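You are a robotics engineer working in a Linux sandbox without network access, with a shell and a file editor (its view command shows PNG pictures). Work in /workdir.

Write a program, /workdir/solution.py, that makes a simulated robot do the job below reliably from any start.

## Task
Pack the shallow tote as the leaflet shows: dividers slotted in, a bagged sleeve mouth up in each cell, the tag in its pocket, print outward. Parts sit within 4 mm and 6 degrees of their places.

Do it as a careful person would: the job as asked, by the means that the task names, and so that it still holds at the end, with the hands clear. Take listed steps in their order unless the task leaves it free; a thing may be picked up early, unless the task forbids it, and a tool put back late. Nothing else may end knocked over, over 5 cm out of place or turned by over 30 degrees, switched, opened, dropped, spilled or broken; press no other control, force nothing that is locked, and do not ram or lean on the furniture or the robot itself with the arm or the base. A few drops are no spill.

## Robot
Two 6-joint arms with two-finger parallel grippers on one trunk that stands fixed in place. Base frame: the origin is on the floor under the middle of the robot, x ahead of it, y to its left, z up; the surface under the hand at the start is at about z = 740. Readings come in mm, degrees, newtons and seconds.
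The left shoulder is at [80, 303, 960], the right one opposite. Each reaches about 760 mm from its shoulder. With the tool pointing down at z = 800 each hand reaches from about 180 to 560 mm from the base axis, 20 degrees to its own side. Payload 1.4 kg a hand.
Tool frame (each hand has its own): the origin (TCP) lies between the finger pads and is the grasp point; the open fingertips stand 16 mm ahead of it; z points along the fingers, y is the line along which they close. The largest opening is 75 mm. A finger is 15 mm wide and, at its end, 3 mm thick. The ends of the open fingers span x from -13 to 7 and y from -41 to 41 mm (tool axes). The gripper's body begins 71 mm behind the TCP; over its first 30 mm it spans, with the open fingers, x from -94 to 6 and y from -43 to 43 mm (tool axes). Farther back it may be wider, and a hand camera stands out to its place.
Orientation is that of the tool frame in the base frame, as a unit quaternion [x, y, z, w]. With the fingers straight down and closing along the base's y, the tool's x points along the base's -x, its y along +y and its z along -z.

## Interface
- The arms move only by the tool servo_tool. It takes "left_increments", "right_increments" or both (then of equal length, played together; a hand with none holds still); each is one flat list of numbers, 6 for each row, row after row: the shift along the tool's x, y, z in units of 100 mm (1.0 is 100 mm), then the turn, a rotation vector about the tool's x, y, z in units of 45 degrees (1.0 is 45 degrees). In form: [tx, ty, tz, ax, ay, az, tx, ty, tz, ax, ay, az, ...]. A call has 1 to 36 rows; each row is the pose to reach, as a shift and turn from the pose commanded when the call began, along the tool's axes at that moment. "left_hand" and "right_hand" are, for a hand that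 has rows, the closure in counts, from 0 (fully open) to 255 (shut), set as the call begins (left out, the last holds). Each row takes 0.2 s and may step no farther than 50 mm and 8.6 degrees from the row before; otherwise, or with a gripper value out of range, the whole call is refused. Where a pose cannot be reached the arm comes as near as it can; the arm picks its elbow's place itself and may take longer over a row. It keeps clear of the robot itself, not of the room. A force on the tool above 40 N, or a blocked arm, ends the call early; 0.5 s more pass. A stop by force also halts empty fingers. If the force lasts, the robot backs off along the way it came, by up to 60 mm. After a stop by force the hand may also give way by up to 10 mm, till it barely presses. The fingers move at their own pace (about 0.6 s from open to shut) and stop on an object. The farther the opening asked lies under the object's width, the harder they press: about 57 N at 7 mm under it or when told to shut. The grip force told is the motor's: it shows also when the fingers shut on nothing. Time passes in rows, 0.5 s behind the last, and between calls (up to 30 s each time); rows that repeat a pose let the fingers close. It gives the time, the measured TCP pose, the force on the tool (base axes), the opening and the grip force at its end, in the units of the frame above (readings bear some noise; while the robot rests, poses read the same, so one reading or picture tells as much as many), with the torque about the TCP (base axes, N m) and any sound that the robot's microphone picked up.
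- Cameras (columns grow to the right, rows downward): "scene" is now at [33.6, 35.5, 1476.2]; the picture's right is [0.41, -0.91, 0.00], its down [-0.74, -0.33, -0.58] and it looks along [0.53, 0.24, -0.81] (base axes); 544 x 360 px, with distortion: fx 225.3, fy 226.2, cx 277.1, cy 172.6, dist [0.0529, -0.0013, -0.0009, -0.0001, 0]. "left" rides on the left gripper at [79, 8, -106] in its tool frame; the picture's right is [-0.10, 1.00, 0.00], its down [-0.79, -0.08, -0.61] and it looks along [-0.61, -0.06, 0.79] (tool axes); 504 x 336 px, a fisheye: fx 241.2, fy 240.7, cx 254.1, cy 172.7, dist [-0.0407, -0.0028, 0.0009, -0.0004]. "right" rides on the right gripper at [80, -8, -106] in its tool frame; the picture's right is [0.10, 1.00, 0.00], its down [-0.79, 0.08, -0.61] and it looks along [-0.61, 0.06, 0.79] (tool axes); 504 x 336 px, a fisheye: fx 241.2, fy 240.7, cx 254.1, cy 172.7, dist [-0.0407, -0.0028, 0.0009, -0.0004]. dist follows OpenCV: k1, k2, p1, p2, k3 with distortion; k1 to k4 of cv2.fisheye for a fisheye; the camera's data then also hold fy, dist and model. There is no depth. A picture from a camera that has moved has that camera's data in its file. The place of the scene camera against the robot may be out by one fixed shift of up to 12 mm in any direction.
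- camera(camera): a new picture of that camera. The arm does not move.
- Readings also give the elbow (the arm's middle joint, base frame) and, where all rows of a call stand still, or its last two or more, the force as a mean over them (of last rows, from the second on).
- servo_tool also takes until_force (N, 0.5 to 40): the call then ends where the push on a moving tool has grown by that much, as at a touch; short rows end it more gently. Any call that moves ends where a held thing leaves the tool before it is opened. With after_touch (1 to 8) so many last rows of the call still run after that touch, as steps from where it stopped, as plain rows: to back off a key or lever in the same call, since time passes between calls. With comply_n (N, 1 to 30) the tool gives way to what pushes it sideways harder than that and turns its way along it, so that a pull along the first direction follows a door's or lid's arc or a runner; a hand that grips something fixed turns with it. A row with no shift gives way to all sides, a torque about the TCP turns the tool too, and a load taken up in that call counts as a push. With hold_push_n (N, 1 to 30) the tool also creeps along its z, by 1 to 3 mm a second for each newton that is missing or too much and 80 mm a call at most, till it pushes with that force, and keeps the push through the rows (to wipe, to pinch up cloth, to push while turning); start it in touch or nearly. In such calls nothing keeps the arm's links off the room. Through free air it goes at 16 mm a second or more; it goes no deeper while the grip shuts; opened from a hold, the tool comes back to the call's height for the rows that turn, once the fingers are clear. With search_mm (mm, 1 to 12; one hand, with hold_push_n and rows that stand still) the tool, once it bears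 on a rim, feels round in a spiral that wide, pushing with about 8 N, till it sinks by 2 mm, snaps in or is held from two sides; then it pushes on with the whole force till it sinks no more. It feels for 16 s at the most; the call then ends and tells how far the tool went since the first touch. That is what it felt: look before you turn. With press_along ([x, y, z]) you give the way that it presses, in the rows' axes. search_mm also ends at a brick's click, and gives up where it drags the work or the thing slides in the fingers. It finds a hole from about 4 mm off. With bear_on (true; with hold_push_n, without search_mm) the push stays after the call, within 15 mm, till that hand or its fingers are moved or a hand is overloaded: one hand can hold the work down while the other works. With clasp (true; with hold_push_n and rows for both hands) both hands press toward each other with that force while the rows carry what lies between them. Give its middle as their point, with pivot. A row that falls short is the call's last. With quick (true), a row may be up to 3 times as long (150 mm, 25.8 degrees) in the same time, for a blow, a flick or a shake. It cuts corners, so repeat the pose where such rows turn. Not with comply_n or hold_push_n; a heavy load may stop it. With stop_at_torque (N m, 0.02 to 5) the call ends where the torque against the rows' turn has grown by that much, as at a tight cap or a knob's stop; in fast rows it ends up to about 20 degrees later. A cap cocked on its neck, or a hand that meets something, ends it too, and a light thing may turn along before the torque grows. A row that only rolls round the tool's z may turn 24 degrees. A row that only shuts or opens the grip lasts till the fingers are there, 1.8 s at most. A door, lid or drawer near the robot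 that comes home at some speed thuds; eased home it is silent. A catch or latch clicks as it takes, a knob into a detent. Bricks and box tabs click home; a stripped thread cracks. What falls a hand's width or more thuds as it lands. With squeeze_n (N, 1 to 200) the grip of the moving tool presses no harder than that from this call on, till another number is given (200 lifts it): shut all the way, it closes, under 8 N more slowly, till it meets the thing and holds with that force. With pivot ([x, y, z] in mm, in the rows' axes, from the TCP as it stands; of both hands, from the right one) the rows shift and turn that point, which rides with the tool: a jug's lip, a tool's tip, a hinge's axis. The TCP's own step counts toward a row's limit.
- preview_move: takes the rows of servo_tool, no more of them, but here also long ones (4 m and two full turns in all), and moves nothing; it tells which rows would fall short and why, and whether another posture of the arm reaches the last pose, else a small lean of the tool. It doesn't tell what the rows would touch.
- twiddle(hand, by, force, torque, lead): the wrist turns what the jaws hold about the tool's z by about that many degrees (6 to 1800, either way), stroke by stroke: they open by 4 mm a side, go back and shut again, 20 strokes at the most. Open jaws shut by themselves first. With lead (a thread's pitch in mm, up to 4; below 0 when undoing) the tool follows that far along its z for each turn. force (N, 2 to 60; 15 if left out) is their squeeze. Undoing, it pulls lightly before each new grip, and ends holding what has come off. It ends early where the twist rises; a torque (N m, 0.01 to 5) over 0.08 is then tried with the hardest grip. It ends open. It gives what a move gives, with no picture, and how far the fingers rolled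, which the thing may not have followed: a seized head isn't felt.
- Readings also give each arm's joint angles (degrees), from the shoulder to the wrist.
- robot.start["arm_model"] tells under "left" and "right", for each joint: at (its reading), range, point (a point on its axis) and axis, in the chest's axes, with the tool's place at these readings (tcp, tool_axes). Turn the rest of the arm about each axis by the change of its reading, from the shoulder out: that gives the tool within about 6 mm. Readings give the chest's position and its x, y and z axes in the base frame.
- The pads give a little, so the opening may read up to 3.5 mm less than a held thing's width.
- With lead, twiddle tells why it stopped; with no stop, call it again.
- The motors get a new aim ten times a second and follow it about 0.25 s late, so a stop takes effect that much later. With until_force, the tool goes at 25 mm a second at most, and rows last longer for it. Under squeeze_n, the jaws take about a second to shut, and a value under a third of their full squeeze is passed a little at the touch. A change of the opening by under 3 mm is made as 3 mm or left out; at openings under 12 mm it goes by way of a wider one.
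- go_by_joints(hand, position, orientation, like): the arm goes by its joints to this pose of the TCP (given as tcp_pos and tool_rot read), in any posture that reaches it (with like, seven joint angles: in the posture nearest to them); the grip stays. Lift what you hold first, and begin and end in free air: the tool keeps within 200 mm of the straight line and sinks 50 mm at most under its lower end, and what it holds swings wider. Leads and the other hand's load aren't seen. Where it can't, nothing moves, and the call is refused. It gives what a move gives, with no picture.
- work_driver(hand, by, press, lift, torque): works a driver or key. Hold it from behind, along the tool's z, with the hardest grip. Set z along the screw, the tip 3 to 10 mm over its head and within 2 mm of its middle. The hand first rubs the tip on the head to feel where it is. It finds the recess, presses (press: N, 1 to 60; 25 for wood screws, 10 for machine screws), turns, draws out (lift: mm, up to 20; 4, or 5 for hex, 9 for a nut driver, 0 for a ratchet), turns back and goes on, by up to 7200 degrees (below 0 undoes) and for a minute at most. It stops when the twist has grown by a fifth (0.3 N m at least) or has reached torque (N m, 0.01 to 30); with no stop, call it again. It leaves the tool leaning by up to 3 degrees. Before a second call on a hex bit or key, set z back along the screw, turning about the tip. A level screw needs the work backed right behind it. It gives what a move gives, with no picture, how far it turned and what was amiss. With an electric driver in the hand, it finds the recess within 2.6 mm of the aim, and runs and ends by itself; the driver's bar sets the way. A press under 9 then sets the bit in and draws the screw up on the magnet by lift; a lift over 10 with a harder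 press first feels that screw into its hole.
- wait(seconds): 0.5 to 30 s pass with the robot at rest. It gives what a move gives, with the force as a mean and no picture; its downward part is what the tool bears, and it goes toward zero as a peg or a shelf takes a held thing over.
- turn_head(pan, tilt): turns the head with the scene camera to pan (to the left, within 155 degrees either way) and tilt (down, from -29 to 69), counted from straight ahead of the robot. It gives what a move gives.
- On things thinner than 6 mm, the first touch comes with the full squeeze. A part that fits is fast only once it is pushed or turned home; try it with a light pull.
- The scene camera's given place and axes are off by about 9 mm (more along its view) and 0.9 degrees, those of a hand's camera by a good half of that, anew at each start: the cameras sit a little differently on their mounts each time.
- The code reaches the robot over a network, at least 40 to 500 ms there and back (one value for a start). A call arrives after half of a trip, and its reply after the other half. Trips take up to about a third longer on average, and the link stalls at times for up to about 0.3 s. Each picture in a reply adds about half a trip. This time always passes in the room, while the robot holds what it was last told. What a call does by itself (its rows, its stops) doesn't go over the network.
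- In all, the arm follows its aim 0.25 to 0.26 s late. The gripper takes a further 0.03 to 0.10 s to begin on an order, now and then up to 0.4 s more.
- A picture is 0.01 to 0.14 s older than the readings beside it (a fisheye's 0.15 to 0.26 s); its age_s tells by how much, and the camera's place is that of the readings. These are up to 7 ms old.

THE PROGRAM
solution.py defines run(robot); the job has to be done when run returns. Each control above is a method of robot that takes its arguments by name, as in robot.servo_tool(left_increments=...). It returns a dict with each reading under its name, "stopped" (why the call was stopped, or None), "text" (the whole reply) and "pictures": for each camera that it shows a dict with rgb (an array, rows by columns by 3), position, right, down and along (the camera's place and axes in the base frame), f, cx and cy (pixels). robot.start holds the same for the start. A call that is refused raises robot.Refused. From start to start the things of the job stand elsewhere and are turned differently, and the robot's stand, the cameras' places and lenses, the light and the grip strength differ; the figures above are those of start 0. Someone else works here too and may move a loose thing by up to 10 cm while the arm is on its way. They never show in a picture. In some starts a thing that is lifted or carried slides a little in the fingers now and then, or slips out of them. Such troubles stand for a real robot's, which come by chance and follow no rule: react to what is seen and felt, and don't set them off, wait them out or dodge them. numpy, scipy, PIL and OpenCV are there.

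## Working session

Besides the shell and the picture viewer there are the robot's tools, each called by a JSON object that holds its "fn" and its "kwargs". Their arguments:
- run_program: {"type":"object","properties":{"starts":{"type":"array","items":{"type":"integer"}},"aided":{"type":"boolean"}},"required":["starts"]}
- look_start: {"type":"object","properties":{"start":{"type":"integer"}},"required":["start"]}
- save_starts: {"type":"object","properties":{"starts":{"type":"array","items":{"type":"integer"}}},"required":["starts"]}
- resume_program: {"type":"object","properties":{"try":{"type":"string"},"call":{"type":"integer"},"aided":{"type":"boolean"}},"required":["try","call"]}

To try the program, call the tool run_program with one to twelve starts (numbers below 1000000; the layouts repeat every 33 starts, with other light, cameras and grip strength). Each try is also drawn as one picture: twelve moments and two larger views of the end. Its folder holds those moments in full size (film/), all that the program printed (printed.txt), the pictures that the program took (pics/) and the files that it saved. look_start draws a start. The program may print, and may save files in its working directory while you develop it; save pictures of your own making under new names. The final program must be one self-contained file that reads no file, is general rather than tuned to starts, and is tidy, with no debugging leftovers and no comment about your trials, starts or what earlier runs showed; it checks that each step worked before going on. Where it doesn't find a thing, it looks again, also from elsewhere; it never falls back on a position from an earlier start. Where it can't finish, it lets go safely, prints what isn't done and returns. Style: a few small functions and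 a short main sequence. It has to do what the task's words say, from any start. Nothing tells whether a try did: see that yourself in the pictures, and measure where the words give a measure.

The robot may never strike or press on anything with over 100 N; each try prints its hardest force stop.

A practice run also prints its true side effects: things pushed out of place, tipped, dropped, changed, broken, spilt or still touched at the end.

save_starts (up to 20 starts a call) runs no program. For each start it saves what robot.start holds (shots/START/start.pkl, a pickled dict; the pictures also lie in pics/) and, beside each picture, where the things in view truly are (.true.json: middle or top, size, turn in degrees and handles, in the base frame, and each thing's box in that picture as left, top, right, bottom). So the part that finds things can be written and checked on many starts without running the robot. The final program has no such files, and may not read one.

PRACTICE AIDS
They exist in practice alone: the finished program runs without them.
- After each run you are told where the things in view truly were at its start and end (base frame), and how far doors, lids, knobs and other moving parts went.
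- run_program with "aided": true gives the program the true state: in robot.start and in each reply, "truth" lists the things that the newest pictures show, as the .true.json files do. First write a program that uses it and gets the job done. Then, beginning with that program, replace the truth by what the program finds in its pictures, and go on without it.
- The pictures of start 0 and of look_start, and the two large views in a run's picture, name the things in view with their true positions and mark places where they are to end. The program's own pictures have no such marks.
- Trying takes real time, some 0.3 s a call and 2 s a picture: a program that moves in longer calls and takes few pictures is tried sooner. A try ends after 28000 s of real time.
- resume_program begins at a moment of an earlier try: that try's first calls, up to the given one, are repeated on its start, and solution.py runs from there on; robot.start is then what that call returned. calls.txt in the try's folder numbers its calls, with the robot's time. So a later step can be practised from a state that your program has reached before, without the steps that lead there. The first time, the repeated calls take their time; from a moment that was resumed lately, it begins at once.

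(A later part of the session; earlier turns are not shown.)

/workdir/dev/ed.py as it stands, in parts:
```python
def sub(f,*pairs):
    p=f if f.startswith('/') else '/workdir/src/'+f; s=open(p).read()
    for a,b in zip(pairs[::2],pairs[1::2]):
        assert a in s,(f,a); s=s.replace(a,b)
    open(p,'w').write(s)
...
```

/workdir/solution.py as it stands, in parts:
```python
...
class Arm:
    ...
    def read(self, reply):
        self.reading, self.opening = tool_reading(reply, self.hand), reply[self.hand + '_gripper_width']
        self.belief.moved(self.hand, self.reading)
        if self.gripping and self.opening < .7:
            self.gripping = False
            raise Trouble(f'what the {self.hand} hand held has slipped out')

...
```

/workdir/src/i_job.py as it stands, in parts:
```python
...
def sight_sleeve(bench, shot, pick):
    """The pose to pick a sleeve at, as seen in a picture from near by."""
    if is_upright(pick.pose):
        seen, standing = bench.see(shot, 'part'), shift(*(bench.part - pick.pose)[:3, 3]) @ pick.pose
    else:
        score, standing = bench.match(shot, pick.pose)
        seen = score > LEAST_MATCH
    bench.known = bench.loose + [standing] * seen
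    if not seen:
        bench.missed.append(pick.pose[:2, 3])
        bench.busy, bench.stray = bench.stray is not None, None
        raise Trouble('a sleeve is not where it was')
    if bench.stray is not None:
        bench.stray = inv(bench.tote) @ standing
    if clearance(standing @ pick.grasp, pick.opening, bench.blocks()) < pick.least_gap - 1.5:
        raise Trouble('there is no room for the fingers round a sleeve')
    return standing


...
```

```bash
cd /workdir; python - <<'E'
import sys; sys.path.insert(0,'dev')
from ed import *
sub('i_job.py',"    bench.known = bench.loose + [standing] * seen\n","    bench.known = bench.loose + ([standing] if seen else [])\n")
E
grep -n "\] \* " src/*.py | grep -v "np\.\|\[1\.\]" ; python dev/build.py log.py tip.py; python -c "import ast;ast.parse(open('solution.py').read())"
```

```text
src/b_models.py:94:    at_pocket = (abs(edges[:, X]) < 52.) & (abs(edges[:, Y]) > 95.) & (edges[:, Y] * eye[Y] > -4000.)
src/c_vision.py:36:            x, y = points[..., X] * scale, points[..., Y] * scale
src/c_vision.py:42:            x = a * scale + 2 * k[2] * a * b + k[3] * (square + 2 * a * a)
src/c_vision.py:43:            y = b * scale + 2 * k[3] * a * b + k[2] * (square + 2 * b * b)
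src/c_vision.py:65:    normals = unit(ahead - pixels)[:, ::-1] * [-1, 1]
src/c_vision.py:72:    places = pixels[:, None] + normals[:, None] * steps[:, None]
src/c_vision.py:73:    along = normals[:, None, ::-1] * [-1, 1]
src/e_find.py:21:        corners = cv2.boxPoints(cv2.minAreaRect(contour))[:, ::-1] * MAP_STEP + MAP[0, 0]
src/e_find.py:92:    weight = lines[:, 6] * ~is_hidden(apply(pose, lines[:, :3]))
src/e_find.py:98:        across, along = abs(slopes[..., X] * way[:, Y] - slopes[..., Y] * way[:, X]), abs((slopes * way).sum(-1))
src/f_bench.py:74:    cubes = [centre + box_points([-45.] * 3, [45.] * 3) for centre in arm_balls(hand, tool)[:4]]
src/f_bench.py:157:            doubts = [(name, 5. * SLIDE if self.holder else [10., 10., 1., 1., 1., 0.])] * lenient
src/f_bench.py:159:        doubts = [(name, [8., 8., 3.]), ((shot.camera, 'play'), [.5] * 6), ((shot.camera, 'offset'), [.4] * 6)] * lenient
src/g_survey.py:20:    eyes = pose[:3, 3] - distance[:, None] * sight
src/g_survey.py:128:        return spot[2] * (1. + 2. * near_known) / (1. + sum(norm(spot[:2] - missed) < 25. for missed in bench.missed))
src/h_plan.py:61:    choices = [(opening, 2.5) for opening in SLEEVE_OPENINGS] + [(min(SLEEVE_OPENINGS), -4.)] * (bench.stray is not None)
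src/i_job.py:91:    cameras = [hand, 'scene'] + [OTHER[hand]] * helped
src/i_job.py:286:                bench.belief.loosen((hand, 'offset'), [.25 * attempt] * 6)
```

{"fn": "run_program", "kwargs": {"starts": [13,1,2,3,7,20], "aided": true}}

```text
start 13: the program ran to its end; ended at 292 s after 115 calls; force stops 0; side effects: none; picture: runs/028_start13/film.png
truly, at the start (base frame, mm): shallow blue tote middle [513.0, -11.0, 770.0], turned 65.0 degrees; long divider middle [467.0, -247.0, 768.0], turned -1.0 degrees; cross divider middle [516.0, -296.0, 768.0], turned -1.0 degrees; cross divider middle [516.0, -344.0, 768.0], turned -1.0 degrees; cross divider middle [515.0, -392.0, 768.0], turned -1.0 degrees; green tote tag middle [351.0, -353.0, 783.0], turned -91.0 degrees; small bagged sleeve middle [396.0, 260.0, 755.0], turned 1.0 degrees; small bagged sleeve middle [433.0, 373.0, 755.0], turned 151.0 degrees; small bagged sleeve middle [310.0, 193.0, 755.0], turned -101.0 degrees; small bagged sleeve middle [323.0, 308.0, 755.0], turned -163.0 degrees; small bagged sleeve middle [658.0, 264.0, 755.0], turned 100.0 degrees; small bagged sleeve middle [479.0, 243.0, 755.0], turned -77.0 degrees; small bagged sleeve middle [572.0, 216.0, 755.0], turned 0.0 degrees; small bagged sleeve middle [633.0, 367.0, 755.0], turned 64.0 degrees; divider stand middle [464.0, -319.0, 753.0], turned -91.0 degrees
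truly, at the end (base frame, mm): shallow blue tote middle [513.0, -11.0, 770.0], turned 65.0 degrees; long divider middle [467.0, -247.0, 768.0], turned -1.0 degrees; cross divider middle [516.0, -296.0, 768.0], turned -1.0 degrees; cross divider middle [516.0, -344.0, 768.0], turned -1.0 degrees; cross divider middle [515.0, -392.0, 768.0], turned -1.0 degrees; green tote tag middle [351.0, -353.0, 783.0], turned -91.0 degrees; small bagged sleeve middle [366.0, 95.0, 755.0], turned 35.0 degrees; small bagged sleeve middle [441.0, 382.0, 755.0], turned 163.0 degrees; small bagged sleeve middle [310.0, 193.0, 755.0], turned -101.0 degrees; small bagged sleeve middle [323.0, 308.0, 755.0], turned -163.0 degrees; small bagged sleeve middle [658.0, 264.0, 755.0], turned 100.0 degrees; small bagged sleeve middle [482.0, 245.0, 755.0], turned -78.0 degrees; small bagged sleeve middle [572.0, 216.0, 755.0], turned 0.0 degrees; small bagged sleeve middle [633.0, 367.0, 755.0], turned 64.0 degrees
spoilt [438 372 755] 180
spoilt [408 177 764] 90
t124 inspect 3 views: up 0.44 inv 0.56 lying 0.31 (rev 0.29) -> (array([440, 372, 755]), 180) truth [441.0, 367.0, 755.0] 180
t139 inspect 3 views: up 0.23 inv 0.23 lying 0.52 (rev 0.43) -> (array([413, 174, 764]), 90) truth [412.0, 174.0, 764.0] 90
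t180 inspect 3 views: up 0.26 inv 0.23 lying 0.45 (rev 0.43) -> (array([448, 374, 764]), 90) truth [448.0, 369.0, 764.0] 90
t243 inspect 3 views: up 0.52 inv 0.38 lying 0.29 (rev 0.26) -> (array([369, 92, 755]), 0) truth [366.0, 95.0, 755.0] 0
t286 inspect 3 views: up 0.50 inv 0.37 lying 0.29 (rev 0.23) -> (array([442, 387, 755]), 0) truth [441.0, 382.0, 755.0] 0
end []

start 1: the program ran to its end; ended at 273 s after 102 calls; force stops 0; side effects: none; picture: runs/028_start1/film.png
truly, at the start (base frame, mm): shallow blue tote middle [337.0, 40.0, 770.0], turned -95.0 degrees; long divider middle [428.0, -224.0, 768.0], turned -10.0 degrees; cross divider middle [470.0, -280.0, 768.0], turned -10.0 degrees; cross divider middle [462.0, -327.0, 768.0], turned -10.0 degrees; cross divider middle [454.0, -375.0, 768.0], turned -10.0 degrees; green tote tag middle [297.0, -311.0, 783.0], turned -100.0 degrees; small bagged sleeve middle [583.0, 453.0, 755.0], turned 68.0 degrees; small bagged sleeve middle [407.0, 279.0, 755.0], turned -173.0 degrees; small bagged sleeve middle [477.0, 534.0, 755.0], turned -40.0 degrees; small bagged sleeve middle [574.0, 165.0, 755.0], turned 110.0 degrees; small bagged sleeve middle [307.0, 291.0, 755.0], turned 154.0 degrees; small bagged sleeve middle [276.0, 398.0, 755.0], turned 116.0 degrees; small bagged sleeve middle [572.0, 78.0, 755.0], turned 140.0 degrees; small bagged sleeve middle [575.0, 282.0, 755.0], turned -160.0 degrees; divider stand middle [414.0, -295.0, 753.0], turned -100.0 degrees
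truly, at the end (base frame, mm): shallow blue tote middle [337.0, 40.0, 770.0], turned -95.0 degrees; long divider middle [428.0, -224.0, 768.0], turned -10.0 degrees; cross divider middle [470.0, -280.0, 768.0], turned -10.0 degrees; cross divider middle [462.0, -327.0, 768.0], turned -10.0 degrees; cross divider middle [454.0, -375.0, 768.0], turned -10.0 degrees; green tote tag middle [297.0, -311.0, 783.0], turned -100.0 degrees; small bagged sleeve middle [583.0, 453.0, 755.0], turned 68.0 degrees; small bagged sleeve middle [414.0, 327.0, 755.0], turned -142.0 degrees; small bagged sleeve middle [453.0, 550.0, 755.0], turned -116.0 degrees; small bagged sleeve middle [574.0, 165.0, 755.0], turned 110.0 degrees; small bagged sleeve middle [307.0, 291.0, 755.0], turned 154.0 degrees; small bagged sleeve middle [276.0, 398.0, 755.0], turned 116.0 degrees; small bagged sleeve middle [572.0, 78.0, 755.0], turned 140.0 degrees; small bagged sleeve middle [575.0, 282.0, 755.0], turned -160.0 degrees; yellow grease tin middle [315.0, -795.0, 755.0], turned -100.0 degrees; blue bearing box middle [270.0, -890.0, 751.0], turned -84.0 degrees
cannot tip
spoilt [404 273 764] 90
spoilt [479 528 764] 90
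t116 inspect 3 views: up 0.25 inv 0.21 lying 0.43 (rev 0.36) -> (array([395, 280, 764]), 90) truth [396.0, 281.0, 764.0] 90
t132 inspect 3 views: up 0.24 inv 0.19 lying 0.43 (rev 0.37) -> (array([480, 529, 764]), 90) truth [475.0, 533.0, 764.0] 90
t174 inspect 3 views: up 0.28 inv 0.22 lying 0.47 (rev 0.43) -> (array([416, 308, 764]), 90) truth [416.0, 309.0, 764.0] 90
t221 inspect 3 views: up 0.44 inv 0.30 lying 0.27 (rev 0.25) -> (array([458, 546, 755]), 0) truth [453.0, 550.0, 755.0] 0
t267 inspect 3 views: up 0.48 inv 0.34 lying 0.27 (rev 0.24) -> (array([416, 325, 755]), 0) truth [414.0, 327.0, 755.0] 0
end []

start 2: the program ran to its end; ended at 418 s after 191 calls; force stops 0; side effects: none; picture: runs/028_start2/film.png
truly, at the start (base frame, mm): shallow blue tote middle [509.0, 57.0, 770.0], turned -13.0 degrees; long divider middle [521.0, -133.0, 768.0], turned -6.0 degrees; cross divider middle [566.0, -186.0, 768.0], turned -6.0 degrees; cross divider middle [561.0, -234.0, 768.0], turned -6.0 degrees; cross divider middle [556.0, -281.0, 768.0], turned -6.0 degrees; green tote tag middle [396.0, -228.0, 783.0], turned -96.0 degrees; small bagged sleeve middle [425.0, 351.0, 755.0], turned -158.0 degrees; small bagged sleeve middle [614.0, 304.0, 755.0], turned -88.0 degrees; small bagged sleeve middle [442.0, 435.0, 755.0], turned 99.0 degrees; small bagged sleeve middle [488.0, 267.0, 755.0], turned 11.0 degrees; small bagged sleeve middle [476.0, 533.0, 755.0], turned 82.0 degrees; small bagged sleeve middle [668.0, 523.0, 755.0], turned 151.0 degrees; small bagged sleeve middle [702.0, 246.0, 755.0], turned 19.0 degrees; small bagged sleeve middle [566.0, 408.0, 755.0], turned -136.0 degrees; divider stand middle [511.0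, -204.0, 753.0], turned -96.0 degrees
truly, at the end (base frame, mm): shallow blue tote middle [509.0, 57.0, 770.0], turned -13.0 degrees; long divider middle [521.0, -133.0, 768.0], turned -6.0 degrees; cross divider middle [566.0, -186.0, 768.0], turned -6.0 degrees; cross divider middle [561.0, -234.0, 768.0], turned -6.0 degrees; cross divider middle [556.0, -281.0, 768.0], turned -6.0 degrees; green tote tag middle [396.0, -228.0, 783.0], turned -96.0 degrees; small bagged sleeve middle [393.0, 331.0, 764.0], turned -175.0 degrees; small bagged sleeve middle [614.0, 304.0, 755.0], turned -88.0 degrees; small bagged sleeve middle [413.0, 447.0, 755.0], turned 1.0 degrees; small bagged sleeve middle [496.0, 273.0, 755.0], turned 11.0 degrees; small bagged sleeve middle [476.0, 533.0, 755.0], turned 82.0 degrees; small bagged sleeve middle [668.0, 523.0, 755.0], turned 151.0 degrees; small bagged sleeve middle [702.0, 246.0, 755.0], turned 19.0 degrees; small bagged sleeve middle [566.0, 408.0, 755.0], turned -136.0 degrees
spoilt [421 343 755] 180
spoilt [391 433 764] 90
t113 inspect 3 views: up 0.48 inv 0.56 lying 0.29 (rev 0.28) -> (array([427, 344, 755]), 180) truth [428.0, 348.0, 755.0] 180
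t127 inspect 3 views: up 0.27 inv 0.22 lying 0.47 (rev 0.43) -> (array([398, 433, 764]), 90) truth [400.0, 432.0, 764.0] 90
t164 inspect 3 views: up 0.32 inv 0.23 lying 0.45 (rev 0.39) -> (array([425, 342, 764]), 90) truth [425.0, 344.0, 764.0] 90
t171 step 0 take_sleeve a sleeve is not where it was
t190 inspect 3 views: up 0.24 inv 0.23 lying 0.45 (rev 0.39) -> (array([413, 432, 764]), 90) truth [415.0, 433.0, 764.0] 90
t229 inspect 3 views: up 0.31 inv 0.23 lying 0.46 (rev 0.44) -> (array([393, 314, 764]), 90) truth [393.0, 317.0, 764.0] 90
t270 inspect 3 views: up 0.48 inv 0.32 lying 0.28 (rev 0.25) -> (array([412, 446, 755]), 0) truth [413.0, 447.0, 755.0] 0
t310 inspect 3 views: up 0.33 inv 0.24 lying 0.47 (rev 0.43) -> (array([396, 310, 764]), 90) truth [395.0, 314.0, 764.0] 90
t343 inspect 3 views: up 0.31 inv 0.23 lying 0.44 (rev 0.43) -> (array([393, 329, 764]), 90) truth [392.0, 331.0, 764.0] 90
t380 inspect 3 views: up 0.32 inv 0.24 lying 0.49 (rev 0.44) -> (array([384, 324, 764]), 90) truth [384.0, 328.0, 764.0] 90
t413 inspect 3 views: up 0.32 inv 0.23 lying 0.43 (rev 0.40) -> (array([394, 327, 764]), 90) truth [393.0, 331.0, 764.0] 90
end [([393.0, 331.0, 764.0], 90)]

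start 3: the program ran to its end; ended at 370 s after 164 calls; force stops 0; side effects: none; picture: runs/028_start3/film.png
truly, at the start (base frame, mm): shallow blue tote middle [448.0, 141.0, 770.0], turned -91.0 degrees; long divider middle [456.0, -104.0, 768.0], turned 5.0 degrees; cross divider middle [510.0, -148.0, 768.0], turned 5.0 degrees; cross divider middle [514.0, -196.0, 768.0], turned 5.0 degrees; cross divider middle [518.0, -243.0, 768.0], turned 5.0 degrees; green tote tag middle [350.0, -220.0, 783.0], turned -85.0 degrees; small bagged sleeve middle [300.0, 192.0, 755.0], turned -87.0 degrees; small bagged sleeve middle [321.0, 597.0, 755.0], turned 175.0 degrees; small bagged sleeve middle [367.0, 403.0, 755.0], turned 161.0 degrees; small bagged sleeve middle [453.0, 343.0, 755.0], turned 54.0 degrees; small bagged sleeve middle [483.0, 672.0, 755.0], turned -98.0 degrees; small bagged sleeve middle [259.0, 400.0, 755.0], turned -26.0 degrees; small bagged sleeve middle [608.0, 71.0, 755.0], turned 141.0 degrees; small bagged sleeve middle [524.0, 424.0, 755.0], turned -177.0 degrees; yellow grease tin middle [365.0, -695.0, 755.0], turned -100.0 degrees; divider stand middle [460.0, -176.0, 753.0], turned -85.0 degrees
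truly, at the end (base frame, mm): shallow blue tote middle [448.0, 141.0, 770.0], turned -91.0 degrees; long divider middle [456.0, -104.0, 768.0], turned 5.0 degrees; cross divider middle [510.0, -148.0, 768.0], turned 5.0 degrees; cross divider middle [514.0, -196.0, 768.0], turned 5.0 degrees; cross divider middle [518.0, -243.0, 768.0], turned 5.0 degrees; green tote tag middle [350.0, -220.0, 783.0], turned -85.0 degrees; small bagged sleeve middle [300.0, 192.0, 755.0], turned -87.0 degrees; small bagged sleeve middle [365.0, 574.0, 764.0], turned 45.0 degrees; small bagged sleeve middle [367.0, 403.0, 755.0], turned 161.0 degrees; small bagged sleeve middle [441.0, 497.0, 755.0], turned 51.0 degrees; small bagged sleeve middle [483.0, 672.0, 755.0], turned -98.0 degrees; small bagged sleeve middle [259.0, 400.0, 755.0], turned -26.0 degrees; small bagged sleeve middle [608.0, 71.0, 755.0], turned 141.0 degrees; small bagged sleeve middle [524.0, 424.0, 755.0], turned -177.0 degrees; yellow grease tin middle [365.0, -695.0, 755.0], turned -100.0 degrees; blue bearing box middle [320.0, -790.0, 751.0], turned -84.0 degrees
spoilt [298 605 755] 180
spoilt [463 350 764] 90
t111 inspect 3 views: up 0.30 inv 0.22 lying 0.42 (rev 0.38) -> (array([474, 346, 764]), 90) truth [474.0, 350.0, 764.0] 90
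t126 inspect 3 views: up 0.44 inv 0.53 lying 0.27 (rev 0.25) -> (array([310, 605, 755]), 180) truth [312.0, 599.0, 755.0] 180
t167 inspect 3 views: up 0.45 inv 0.30 lying 0.24 (rev 0.22) -> (array([438, 498, 755]), 0) truth [440.0, 497.0, 755.0] 0
t206 inspect 3 views: up 0.26 inv 0.22 lying 0.42 (rev 0.42) -> (array([319, 606, 764]), 90) truth [323.0, 602.0, 764.0] 90
t248 inspect 3 views: up 0.27 inv 0.23 lying 0.44 (rev 0.38) -> (array([328, 588, 764]), 90) truth [332.0, 585.0, 764.0] 90
t287 inspect 3 views: up 0.27 inv 0.19 lying 0.36 (rev 0.35) -> (array([345, 573, 764]), 90) truth [348.0, 569.0, 764.0] 90
t326 inspect 3 views: up 0.27 inv 0.23 lying 0.42 (rev 0.37) -> (array([348, 578, 764]), 90) truth [352.0, 576.0, 764.0] 90
t366 inspect 3 views: up 0.26 inv 0.20 lying 0.38 (rev 0.37) -> (array([362, 577, 764]), 90) truth [365.0, 574.0, 764.0] 90
end [([365.0, 574.0, 764.0], 90)]

start 7: the program ran to its end; ended at 213 s after 91 calls; force stops 0; side effects: none; picture: runs/028_start7/film.png
truly, at the start (base frame, mm): shallow blue tote middle [477.0, -46.0, 770.0], turned -92.0 degrees; long divider middle [458.0, -291.0, 768.0], turned -16.0 degrees; cross divider middle [492.0, -352.0, 768.0], turned -16.0 degrees; cross divider middle [479.0, -398.0, 768.0], turned -16.0 degrees; cross divider middle [465.0, -444.0, 768.0], turned -16.0 degrees; green tote tag middle [317.0, -361.0, 783.0], turned -106.0 degrees; small bagged sleeve middle [455.0, 356.0, 755.0], turned -24.0 degrees; small bagged sleeve middle [287.0, 82.0, 755.0], turned -158.0 degrees; small bagged sleeve middle [424.0, 173.0, 755.0], turned -21.0 degrees; small bagged sleeve middle [323.0, 176.0, 755.0], turned 44.0 degrees; small bagged sleeve middle [702.0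, 244.0, 755.0], turned -121.0 degrees; small bagged sleeve middle [594.0, 188.0, 755.0], turned 54.0 degrees; small bagged sleeve middle [516.0, 230.0, 755.0], turned -87.0 degrees; small bagged sleeve middle [327.0, 319.0, 755.0], turned 39.0 degrees; divider stand middle [435.0, -360.0, 753.0], turned -106.0 degrees
truly, at the end (base frame, mm): shallow blue tote middle [477.0, -46.0, 770.0], turned -92.0 degrees; long divider middle [458.0, -291.0, 768.0], turned -16.0 degrees; cross divider middle [492.0, -352.0, 768.0], turned -16.0 degrees; cross divider middle [479.0, -398.0, 768.0], turned -16.0 degrees; cross divider middle [465.0, -444.0, 768.0], turned -16.0 degrees; green tote tag middle [317.0, -361.0, 783.0], turned -106.0 degrees; small bagged sleeve middle [527.0, 334.0, 755.0], turned -163.0 degrees; small bagged sleeve middle [287.0, 82.0, 755.0], turned -158.0 degrees; small bagged sleeve middle [524.0, 179.0, 755.0], turned -143.0 degrees; small bagged sleeve middle [323.0, 176.0, 755.0], turned 44.0 degrees; small bagged sleeve middle [702.0, 244.0, 755.0], turned -121.0 degrees; small bagged sleeve middle [594.0, 188.0, 755.0], turned 54.0 degrees; small bagged sleeve middle [576.0, 294.0, 755.0], turned -89.0 degrees; small bagged sleeve middle [327.0, 319.0, 755.0], turned 39.0 degrees; divider stand middle [435.0, -360.0, 753.0], turned -106.0 degrees
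t51 step 0 take_sleeve a sleeve is not where it was
a sleeve is not where it was
spoilt [430 172 764] 90
spoilt [460 352 764] 90
t108 inspect 3 views: up 0.46 inv 0.54 lying 0.27 (rev 0.26) -> (array([471, 316, 755]), 180) truth [474.0, 312.0, 755.0] 180
t123 inspect 3 views: up 0.46 inv 0.49 lying 0.26 (rev 0.23) -> (array([472, 196, 755]), 180) truth [474.0, 194.0, 755.0] 180
t134 step 0 take_sleeve the sleeve was not gripped
t157 inspect 3 views: up 0.44 inv 0.44 lying 0.25 (rev 0.22) -> (array([520, 338, 755]), 0) truth [527.0, 334.0, 755.0] 180
t169 step 0 take_sleeve the sleeve was not gripped
t192 inspect 3 views: up 0.44 inv 0.41 lying 0.26 (rev 0.24) -> (array([518, 184, 755]), 0) truth [524.0, 179.0, 755.0] 180
t206 inspect 3 views: up 0.36 inv 0.22 lying 0.24 (rev 0.17) -> (array([566, 304, 755]), 0) truth [576.0, 294.0, 755.0] 0
end [([527.0, 334.0, 755.0], 180), ([524.0, 179.0, 755.0], 180)]

start 20: the program ran to its end; ended at 401 s after 171 calls; force stops 0; side effects: none; picture: runs/028_start20/film.png
truly, at the start (base frame, mm): shallow blue tote middle [491.0, -47.0, 770.0], turned -5.0 degrees; long divider middle [502.0, -307.0, 768.0], turned 12.0 degrees; cross divider middle [561.0, -344.0, 768.0], turned 12.0 degrees; cross divider middle [570.0, -391.0, 768.0], turned 12.0 degrees; cross divider middle [580.0, -438.0, 768.0], turned 12.0 degrees; green tote tag middle [411.0, -435.0, 783.0], turned -78.0 degrees; small bagged sleeve middle [427.0, 124.0, 755.0], turned -92.0 degrees; small bagged sleeve middle [336.0, 300.0, 755.0], turned -18.0 degrees; small bagged sleeve middle [426.0, 425.0, 755.0], turned 37.0 degrees; small bagged sleeve middle [302.0, 412.0, 755.0], turned 76.0 degrees; small bagged sleeve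 middle [503.0, 225.0, 755.0], turned -99.0 degrees; small bagged sleeve middle [571.0, 340.0, 755.0], turned 96.0 degrees; small bagged sleeve middle [600.0, 204.0, 755.0], turned 26.0 degrees; small bagged sleeve middle [419.0, 240.0, 755.0], turned 129.0 degrees; divider stand middle [514.0, -378.0, 753.0], turned -78.0 degrees
truly, at the end (base frame, mm): shallow blue tote middle [491.0, -47.0, 770.0], turned -5.0 degrees; long divider middle [502.0, -307.0, 768.0], turned 12.0 degrees; cross divider middle [561.0, -344.0, 768.0], turned 12.0 degrees; cross divider middle [570.0, -391.0, 768.0], turned 12.0 degrees; cross divider middle [580.0, -438.0, 768.0], turned 12.0 degrees; green tote tag middle [411.0, -435.0, 783.0], turned -78.0 degrees; small bagged sleeve middle [427.0, 124.0, 755.0], turned -92.0 degrees; small bagged sleeve middle [336.0, 300.0, 755.0], turned -18.0 degrees; small bagged sleeve middle [479.0, 384.0, 755.0], turned 2.0 degrees; small bagged sleeve middle [302.0, 412.0, 755.0], turned 76.0 degrees; small bagged sleeve middle [503.0, 225.0, 755.0], turned -99.0 degrees; small bagged sleeve middle [572.0, 340.0, 755.0], turned 97.0 degrees; small bagged sleeve middle [600.0, 204.0, 755.0], turned 26.0 degrees; small bagged sleeve middle [343.0, 185.0, 764.0], turned -23.0 degrees
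t58 step 0 take_sleeve the sleeve was not gripped
the sleeve was not gripped
spoilt [429 261 764] 90
spoilt [474 411 764] 90
t114 inspect 3 views: up 0.25 inv 0.23 lying 0.42 (rev 0.35) -> (array([472, 416, 764]), 90) truth [476.0, 408.0, 764.0] 90
t129 inspect 3 views: up 0.20 inv 0.20 lying 0.45 (rev 0.43) -> (array([430, 260, 764]), 90) truth [431.0, 256.0, 764.0] 90
t171 inspect 3 views: up 0.51 inv 0.34 lying 0.26 (rev 0.24) -> (array([476, 391, 755]), 0) truth [479.0, 384.0, 755.0] 0
t234 inspect 3 views: up 0.43 inv 0.57 lying 0.27 (rev 0.24) -> (array([350, 182, 755]), 180) truth [347.0, 184.0, 755.0] 180
t285 inspect 3 views: up 0.26 inv 0.22 lying 0.48 (rev 0.45) -> (array([348, -170, 764]), 90) truth [344.0, -169.0, 764.0] 90
t332 inspect 3 views: up 0.26 inv 0.23 lying 0.40 (rev 0.30) -> (array([350, 186, 764]), 90) truth [348.0, 189.0, 764.0] 90
t364 inspect 3 views: up 0.24 inv 0.20 lying 0.43 (rev 0.42) -> (array([342, 186, 764]), 90) truth [339.0, 188.0, 764.0] 90
t395 inspect 3 views: up 0.24 inv 0.20 lying 0.41 (rev 0.35) -> (array([346, 184, 764]), 90) truth [343.0, 185.0, 764.0] 90
end [([343.0, 185.0, 764.0], 90)]
```

```bash
cd /workdir; ls runs/028_start2 | head -30; grep -v "^\[.*\] f[0-9]" runs/028_start3/log.txt | sed -n '/t206\|t20[0-9]/,$p' | head -70
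```

```text
calls.txt
film
film.png
fit001.pkl
fit002.pkl
fit003.pkl
fit004.pkl
fit005.pkl
fit006.pkl
fit007.pkl
fit008.pkl
fit009.pkl
fit010.pkl
fit011.pkl
fit012.pkl
fit013.pkl
fit014.pkl
log.txt
pics
printed.txt
shot004.pkl
shot006.pkl
shot009.pkl
shot011.pkl
shot021.pkl
shot023.pkl
shot032.pkl
shot034.pkl
shot044.pkl
shot046.pkl
[89 t200] mv l 11 [352 592 865] miss [-0.4 -0.7 1.8] [0.1 -0.7 0] room 15 w 58.2 
[91 t206] mv l 20 [282 577 865] miss [0.6 1 0.3] [-0.3 0.2 -0.2] room 14 w 58.2 
[92 t206] inspect 3 views: up 0.26 inv 0.22 lying 0.42 (rev 0.42) -> (array([319, 606, 764]), 90) truth [323.0, 602.0, 764.0] 90
[92 t206] == take_sleeve step 0
[93 t208] grip left 70.0 70.1
[94 t213] mv l 19 [328 599 830] miss [-0.4 -0.4 1.5] [0 0.2 0.2] room 50 w 70.1 
[96 t215] mv l 5 [329 600 792] miss [-0.1 -0.3 0.2] [0.1 0.1 0.2] room 53 w 70.1 
[98 t217] mv l 3 [329 601 770] miss [0.3 0.2 0.1] [0.1 0.1 0.1] room 53 w 70.1 
[99 t218] grip left 0.0 47.4
[99 t218] == set_down step 0
[100 t226] mv l 32 [319 598 799] miss [-2.1 -0.8 -4.1] [0.5 0.6 -0.7] room 53 w 47.4 
[101 t228] mv l 4 [319 598 766] miss [-0.6 0.1 3.1] [0 0.4 -0.1] room 53 w 47.4 c
[102 t228] grip left 58.0 58.2
[103 t231] mv l 6 [319 597 813] miss [1.5 1 -0.1] [-0.6 0.1 0.4] room 54 w 58.2 c
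[103 t231] == inspect [328 590 764]
[104 t238] mv l 22 [337 550 865] miss [0.7 0.1 1.5] [0.4 -0.3 0] room 51 w 58.2 
[106 t244] mv l 20 [289 603 865] miss [0.5 0.2 0.7] [-0.3 -0.1 -0.3] room 49 w 58.2 
[108 t248] mv l 11 [297 562 865] miss [-0.6 -0.5 -0.4] [0 -0.1 0] room 39 w 58.2 
[109 t248] inspect 3 views: up 0.27 inv 0.23 lying 0.44 (rev 0.38) -> (array([328, 588, 764]), 90) truth [332.0, 585.0, 764.0] 90
[109 t248] == take_sleeve step 0
[110 t250] grip left 70.0 70.4
[111 t254] mv l 16 [336 582 830] miss [0.2 0.1 0] [0.1 -0.3 0] room 49 w 70.4 
[113 t256] mv l 5 [334 582 792] miss [-0.1 -0.3 0.8] [-0.1 0 0] room 82 w 70.4 
[115 t258] mv l 3 [335 581 770] miss [-0.8 0.1 0.3] [0.2 0.1 0.1] room 99 w 70.4 
[116 t260] grip left 0.0 47.4
[116 t260] == set_down step 0
[118 t269] mv l 30 [337 581 799] miss [-1.2 0.4 -3.9] [-0.4 -0.7 0.6] room 10 w 47.4 
[119 t270] mv l 4 [337 581 766] miss [0.7 0.9 4.3] [0 -0.4 0.2] room 101 w 47.4 c
[120 t271] grip left 58.0 58.2
[121 t273] mv l 6 [337 582 814] miss [0.4 0.1 0.2] [0.3 0 0] room 92 w 58.2 c
[121 t273] == inspect [343 575 764]
[122 t277] mv l 13 [352 535 865] miss [0.8 -0.1 1.5] [0.4 0.4 -0.4] room 63 w 58.2 
[124 t283] mv l 20 [304 588 865] miss [1.4 0.9 2] [-0.4 0.1 -0.1] room 50 w 58.2 
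[126 t287] mv l 11 [312 547 865] miss [0.6 -0.3 1.1] [0.4 -0.3 0.2] room 39 w 58.2 
[127 t287] inspect 3 views: up 0.27 inv 0.19 lying 0.36 (rev 0.35) -> (array([345, 573, 764]), 90) truth [348.0, 569.0, 764.0] 90
[127 t287] == take_sleeve step 0
[128 t289] grip left 70.0 70.1
[129 t293] mv l 16 [352 567 830] miss [-0.6 -0.4 -0.2] [0.3 0.1 -0.4] room 49 w 70.1 
[131 t295] mv l 5 [355 570 792] miss [-0.4 -1.5 -0.1] [0.4 0.1 0.2] room 76 w 70.1 
[133 t297] mv l 3 [349 568 770] miss [0.4 1 1.4] [0 -0.1 -0.2] room 91 w 70.1 
[134 t299] grip left 0.0 47.4
[134 t299] == set_down step 0
[136 t307] mv l 30 [337 582 801] miss [-3.6 -0.3 -5.8] [-0.6 -0.7 0.3] room 10 w 47.4 
[137 t309] mv l 4 [337 582 768] miss [-1.4 0.3 4.1] [-0.4 -0.4 -0.1] room 101 w 47.4 c
[138 t310] grip left 58.0 58.2
[139 t312] mv l 6 [335 580 815] miss [0.5 0.7 -0.3] [0.5 -0.1 0.1] room 89 w 58.2 c
[139 t312] == inspect [343 575 764]
[140 t316] mv l 13 [352 535 865] miss [1.8 1 2.9] [0.7 -0.2 -0.8] room 62 w 58.2 
[142 t322] mv l 20 [304 588 865] miss [0.2 -0.3 -1.2] [0.3 0 -0.1] room 49 w 58.2 
[144 t326] mv l 11 [312 547 865] miss [0.4 0.4 2.5] [0.2 -0.4 0.4] room 39 w 58.2 
[145 t326] inspect 3 views: up 0.27 inv 0.23 lying 0.42 (rev 0.37) -> (array([348, 578, 764]), 90) truth [352.0, 576.0, 764.0] 90
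[145 t326] == take_sleeve step 0
[146 t328] grip left 70.0 70.4
[147 t332] mv l 18 [356 569 830] miss [-0.5 0.6 1.8] [0 -0.1 0.2] room 49 w 70.4 
[149 t334] mv l 5 [357 571 792] miss [0 0.3 -0.2] [-0.2 -0.2 0] room 65 w 70.4 
[151 t336] mv l 3 [354 572 770] miss [0.6 0.8 0.7] [0 0.2 -0.3] room 65 w 70.4 
[152 t338] grip left 0.0 47.7
[152 t338] == set_down step 0
[153 t345] mv l 31 [350 583 798] miss [-3.3 -1.7 -4.2] [0.6 0.3 -0.5] room 54 w 47.7 
[154 t346] mv l 4 [350 583 765] miss [-1.3 0.1 3.3] [0.1 0.3 -0.2] room 54 w 47.7 c
[155 t347] grip left 58.0 57.6
[156 t350] mv l 6 [350 584 812] miss [0.6 0.9 -0.3] [-0.6 0 0] room 54 w 57.6 c
[156 t350] == inspect [358 575 764]
[157 t355] mv l 23 [367 535 865] miss [0.9 0 1.2] [0.3 -0.2 -0.2] room 55 w 57.6 
[159 t361] mv l 20 [319 588 865] miss [0.4 -0.4 -0.1] [-0.1 0 0.1] room 53 w 57.6 
[161 t366] mv l 11 [327 547 865] miss [1.2 0.2 1.5] [0.1 -0.5 0.2] room 39 w 57.6 
[162 t366] inspect 3 views: up 0.26 inv 0.20 lying 0.38 (rev 0.37) -> (array([362, 577, 764]), 90) truth [365.0, 574.0, 764.0] 90
[163 t370] mv l 10 [135 580 990] miss [-0.1 0.5 -1.9] [0.2 0.1 -0.1] room 48 w 57.6 
```

```bash
cd /workdir; cat runs/028_start7/log.txt | cut -c1-190 | head -120
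```

```text
[0 t0] f1 r right ok 76 0.84/0.84 [-2.1 1.1 -2.1 -0.1 0 0.1] m1.0 
[0 t0] f2 l left ok 85 0.94/0.94 [-3.5 2.9 -1 0.3 -0.3 -0.2] m1.8 
[0 t0] == survey step 0
[1 t4] mv r 13 [135 -580 990] miss [0.1 3.2 -0.7] [0 0.3 -0.1] room 40 w 75.0 
[2 t9] mv l 19 [135 580 990] miss [-1 -0.7 0.3] [-0.2 -0.1 -0.1] room 37 w 75.0 
[4 t10] f3 s tote ok 175 0.98/0.98 [1.3 -5.4 2.1 -0.2 0.3 -0.2] m0.7 [501.6 -51.4 88.9]
[4 t10] f4 s stand ok 526 0.80/0.73 [0.7 -1.1 1.6 -0.2 -0.1 -0.1] m0.6 [459.1 -364.7 344.1]
[4 t10] pocket scene -2.9
[5 t17] mv r 26 [353 -152 910] miss [-1.5 -3 1.1] [0.3 0 0] room 48 w 75.0 
[6 t17] f5 r tote ok 111 0.92/0.89 [4 27.4 -2.7 3.1 -1.4 -2.2] m2.5 [493.9 -47.9 88.2]
[6 t17] f6 r tote ok 61 0.50/0.48 [-1.6 0.3 0 -0.1 -0.2 0.1] m1.0 [493.6 -49.4 88.1]
[6 t17] pocket right -2.6
[6 t17] == take_sleeve step 0
[7 t19] grip left 70.0 70.0
[8 t24] mv l 22 [431 171 832] miss [3.4 -1.2 0.6] [-0.2 0 -0.2] room 48 w 70.0 
[9 t24] f7 l tote ok 135 0.89/0.80 [5 -6.8 26 3.5 -1.4 0.9] m3.7 [482.8 -46.2 269.5]
[9 t24] f8 l tote FAIL 27 0.24/0.04 [1.5 0.9 -0.9 0.3 -0.1 0] m1.8 [482.8 -46.2 269.5]
[9 t24] f9 l part ok 107 0.62/0.41 [-14.7 -2.8 -2.1 0 -0.6 0.2] m2.3 at [423.9 172.4 768.5] err [0 -1 -1] tilt 0/0
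[10 t26] mv l 4 [419 175 793] miss [-0.3 0.4 -0.4] [0.3 0.1 0] room 54 w 70.0 
[11 t26] f10 l part ok 75 0.49/0.38 [-1.1 -1 -0.5 0 0 -0.1] m0.9 at [423.6 172.4 768.7] err [0 -1 -1] tilt 0/1
[12 t28] mv l 3 [418 175 771] miss [-0.8 0.2 -0.6] [0.2 0 0.1] room 54 w 70.0 
[13 t30] grip left 0.0 46.9
[13 t30] == set_down step 0
[14 t36] mv l 22 [441 184 800] miss [-1.6 -0.3 -5.3] [-0.5 -1 0.4] room 11 w 46.9 
[15 t37] mv l 4 [441 184 767] miss [-0.5 0.8 -2.6] [-0.5 -0.2 0] room 30 w 46.9 c
[16 t38] grip left 58.0 57.8
[17 t41] mv l 6 [442 184 810] miss [1 0.3 1.9] [-0.1 0.2 0.1] room 20 w 57.8 c
[17 t41] == take_sleeve step 0
[18 t42] grip right 70.0 70.0
[19 t47] mv l 22 [135 580 990] miss [-1.1 0.3 0.3] [0.1 0.7 -0.1] room 10 w 57.8 
[20 t51] mv r 14 [416 162 830] miss [-1.3 -1.3 -1.8] [-0.1 0.2 -0.4] room 41 w 70.0 
[21 t51] f11 r tote ok 64 0.97/0.96 [1.6 1.4 3.1 -0.2 0 -0.5] m1.9 [484.8 -46.8 269.1]
[21 t51] f12 r tote FAIL 5 0.11/0.00 [0 0.1 0 0 0 0] m0.1 [484.8 -46.8 269.1]
[21 t51] !! take_sleeve a sleeve is not where it was
[21 t51] == take_sleeve step 0
[22 t52] grip left 70.0 70.0
[24 t62] mv r 42 [135 -580 990] miss [-1.7 0.5 -0.5] [0 0 0.2] room 42 w 70.0 
[25 t67] mv l 18 [460 354 832] miss [0.3 1.4 2.7] [-0.4 0.4 -0.4] room 46 w 70.0 
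[26 t67] f13 l part ok 121 0.75/0.58 [-16 11 -1.8 0.2 -0.2 0.3] m2.4 at [455.8 365 769.2] err [1 9 -1] tilt 0/0
[27 t70] mv l 6 [450 367 793] miss [-0.1 0.5 1.4] [0.2 0.2 -0.1] room 83 w 70.0 
[28 t70] f14 l part ok 92 0.53/0.44 [-3 -0.1 -3.2 0 0.3 0] m2.2 at [452.7 365.5 768.5] err [-2 9 -2] tilt 0/0
[29 t72] mv l 4 [447 367 770] miss [-0.5 0.6 -1.9] [0.1 0.1 -0.3] room 80 w 70.0 
[30 t73] grip left 0.0 46.8
[30 t73] == set_down step 0
[31 t79] mv l 22 [462 337 801] miss [-1.7 -1.8 -6.4] [0.1 -0.8 -0.3] room 37 w 46.8 
[32 t81] mv l 4 [462 337 768] miss [-0.9 -0.5 4.4] [0.1 -0.8 -0.1] room 74 w 46.8 c
[33 t82] grip left 58.0 57.8
[34 t84] mv l 6 [462 337 818] miss [-0.1 0.2 2.6] [0.2 0.2 0.1] room 65 w 57.8 c
[34 t84] == recover step 0
[34 t84] == survey step 0
[35 t91] mv l 27 [135 580 990] miss [0.7 -0.1 4.4] [-0.1 -0.4 0.4] room 10 w 57.8 
[37 t92] f15 s tote ok 174 0.98/0.97 [-0.9 6.9 -0.5 -0.1 -0.1 0] m0.7 [483.8 -48 269]
[37 t92] f16 s stand ok 508 0.77/0.70 [1.4 -1.8 0.5 -0.1 0 0.1] m0.3 [443.4 -363.4 344.4]
[37 t92] == inspect [466 308 755]
[38 t98] mv l 20 [474 269 856] miss [0.3 0.4 5.3] [0.2 -0.3 0.1] room 44 w 57.8 
[40 t104] mv l 20 [428 321 856] miss [0.1 1.3 0.2] [-0.4 0.5 -0.2] room 45 w 57.8 
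[42 t108] mv l 11 [436 281 856] miss [0.5 1.3 0.3] [0 -0.3 0.4] room 123 w 57.8 
[43 t108] inspect 3 views: up 0.46 inv 0.54 lying 0.27 (rev 0.26) -> (array([471, 316, 755]), 180) truth [474.0, 312.0, 755.0] 180
[43 t108] == inspect [470 192 755]
[44 t114] mv l 20 [462 231 856] miss [0.3 1.5 3] [-0.3 -0.2 -0.2] room 75 w 57.8 
[46 t118] mv l 11 [432 205 856] miss [-0.6 -1.1 -1.3] [0.3 0.2 0.2] room 76 w 57.8 
[48 t123] mv l 11 [440 165 856] miss [1.4 -1.1 1.7] [0.1 -0.1 0.2] room 123 w 57.8 
[49 t123] inspect 3 views: up 0.46 inv 0.49 lying 0.26 (rev 0.23) -> (array([472, 196, 755]), 180) truth [474.0, 194.0, 755.0] 180
[49 t123] == take_sleeve step 0
[50 t125] grip left 70.0 69.8
[51 t127] mv l 8 [466 312 832] miss [0.1 0.9 -1.8] [-0.1 -0.4 -0.3] room 98 w 69.8 
[53 t130] mv l 5 [467 314 794] miss [-0.3 1.2 -0.2] [-0.2 0.1 -0.1] room 97 w 69.8 
[55 t132] mv l 4 [454 304 772] miss [1.1 -1.6 -0.1] [-0.1 0.1 0.2] room 88 w 69.8 
[56 t133] grip left 0.0 0.0
[57 t134] grip left 69.8 69.4
[57 t134] !! take_sleeve the sleeve was not gripped
[57 t134] == recover step 0
[57 t134] == survey step 0
[58 t140] mv l 20 [135 580 990] miss [-1.2 2.2 -1.6] [0.1 0.3 0] room 48 w 69.4 
[60 t141] f17 s tote ok 174 0.98/0.97 [-1 6.6 -0.3 0 0 -0.1] m0.6 [483.5 -48 268.9]
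[60 t141] f18 s stand ok 505 0.77/0.73 [0.4 -1.6 0.3 0 0 -0.3] m0.3 [443 -363.3 344.3]
[60 t141] == inspect [520 332 755]
[61 t146] mv l 21 [528 293 856] miss [-0.7 -1.9 4.6] [0.3 0 0.3] room 30 w 69.4 
[63 t153] mv l 20 [482 345 856] miss [0.7 -0.2 -1.2] [-0.3 -0.1 0] room 33 w 69.4 
[65 t157] mv l 11 [490 305 856] miss [0 0.7 0.3] [0.2 -0.2 0.1] room 135 w 69.4 
[66 t157] inspect 3 views: up 0.44 inv 0.44 lying 0.25 (rev 0.22) -> (array([520, 338, 755]), 0) truth [527.0, 334.0, 755.0] 180
[66 t157] == take_sleeve step 0
[67 t159] grip left 70.0 69.4
[68 t162] mv l 11 [466 198 832] miss [0.1 0.5 0.5] [-0.4 -0.1 -0.5] room 89 w 69.4 
[70 t165] mv l 5 [468 196 794] miss [-0.5 -0.8 -1.9] [0.1 0 0.1] room 89 w 69.4 
[72 t167] mv l 4 [449 198 772] miss [1 0.6 0.1] [0.1 0.1 0.1] room 73 w 69.4 
[73 t168] grip left 0.0 0.0
[74 t169] grip left 69.4 69.8
[74 t169] !! take_sleeve the sleeve was not gripped
[74 t169] == recover step 0
[74 t169] == survey step 0
[75 t175] mv l 23 [135 580 990] miss [1.6 -0.1 -2.6] [0 0.3 0] room 48 w 69.8 
[77 t176] f19 s tote ok 174 0.98/0.97 [-0.7 6.4 -0.1 0 0 -0.4] m0.6 [483.4 -47.8 268.9]
[77 t176] f20 s stand ok 500 0.76/0.70 [1.6 -1.6 0.2 0 0 0] m0.3 [442.5 -363.1 344.4]
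[77 t176] == inspect [520 178 755]
[78 t183] mv l 26 [512 217 856] miss [0.5 1.7 3.3] [-0.2 0.3 0] room 49 w 69.8 
[80 t188] mv l 11 [482 191 856] miss [-1.6 0.2 -0.1] [0.3 0.1 0.5] room 58 w 69.8 
[82 t192] mv l 11 [490 151 856] miss [0.6 -0.9 0.6] [0.1 -0.3 0] room 97 w 69.8 
[83 t192] inspect 3 views: up 0.44 inv 0.41 lying 0.26 (rev 0.24) -> (array([518, 184, 755]), 0) truth [524.0, 179.0, 755.0] 180
[83 t192] == inspect [576 294 755]
[84 t198] mv l 18 [561 331 856] miss [-2.1 0.8 0.8] [0 0 -0.2] room 13 w 69.8 
[86 t202] mv l 10 [538 307 856] miss [0.4 -1.9 -0.6] [0 -0.2 0] room 16 w 69.8 
[88 t206] mv l 11 [546 267 856] miss [0.6 1.2 1] [0 0.1 0.1] room 80 w 69.8 
[89 t206] inspect 3 views: up 0.36 inv 0.22 lying 0.24 (rev 0.17) -> (array([566, 304, 755]), 0) truth [576.0, 294.0, 755.0] 0
[90 t213] mv l 23 [135 580 990] miss [0.4 0.8 -1.3] [0 0 -0.1] room 48 w 69.8 
```

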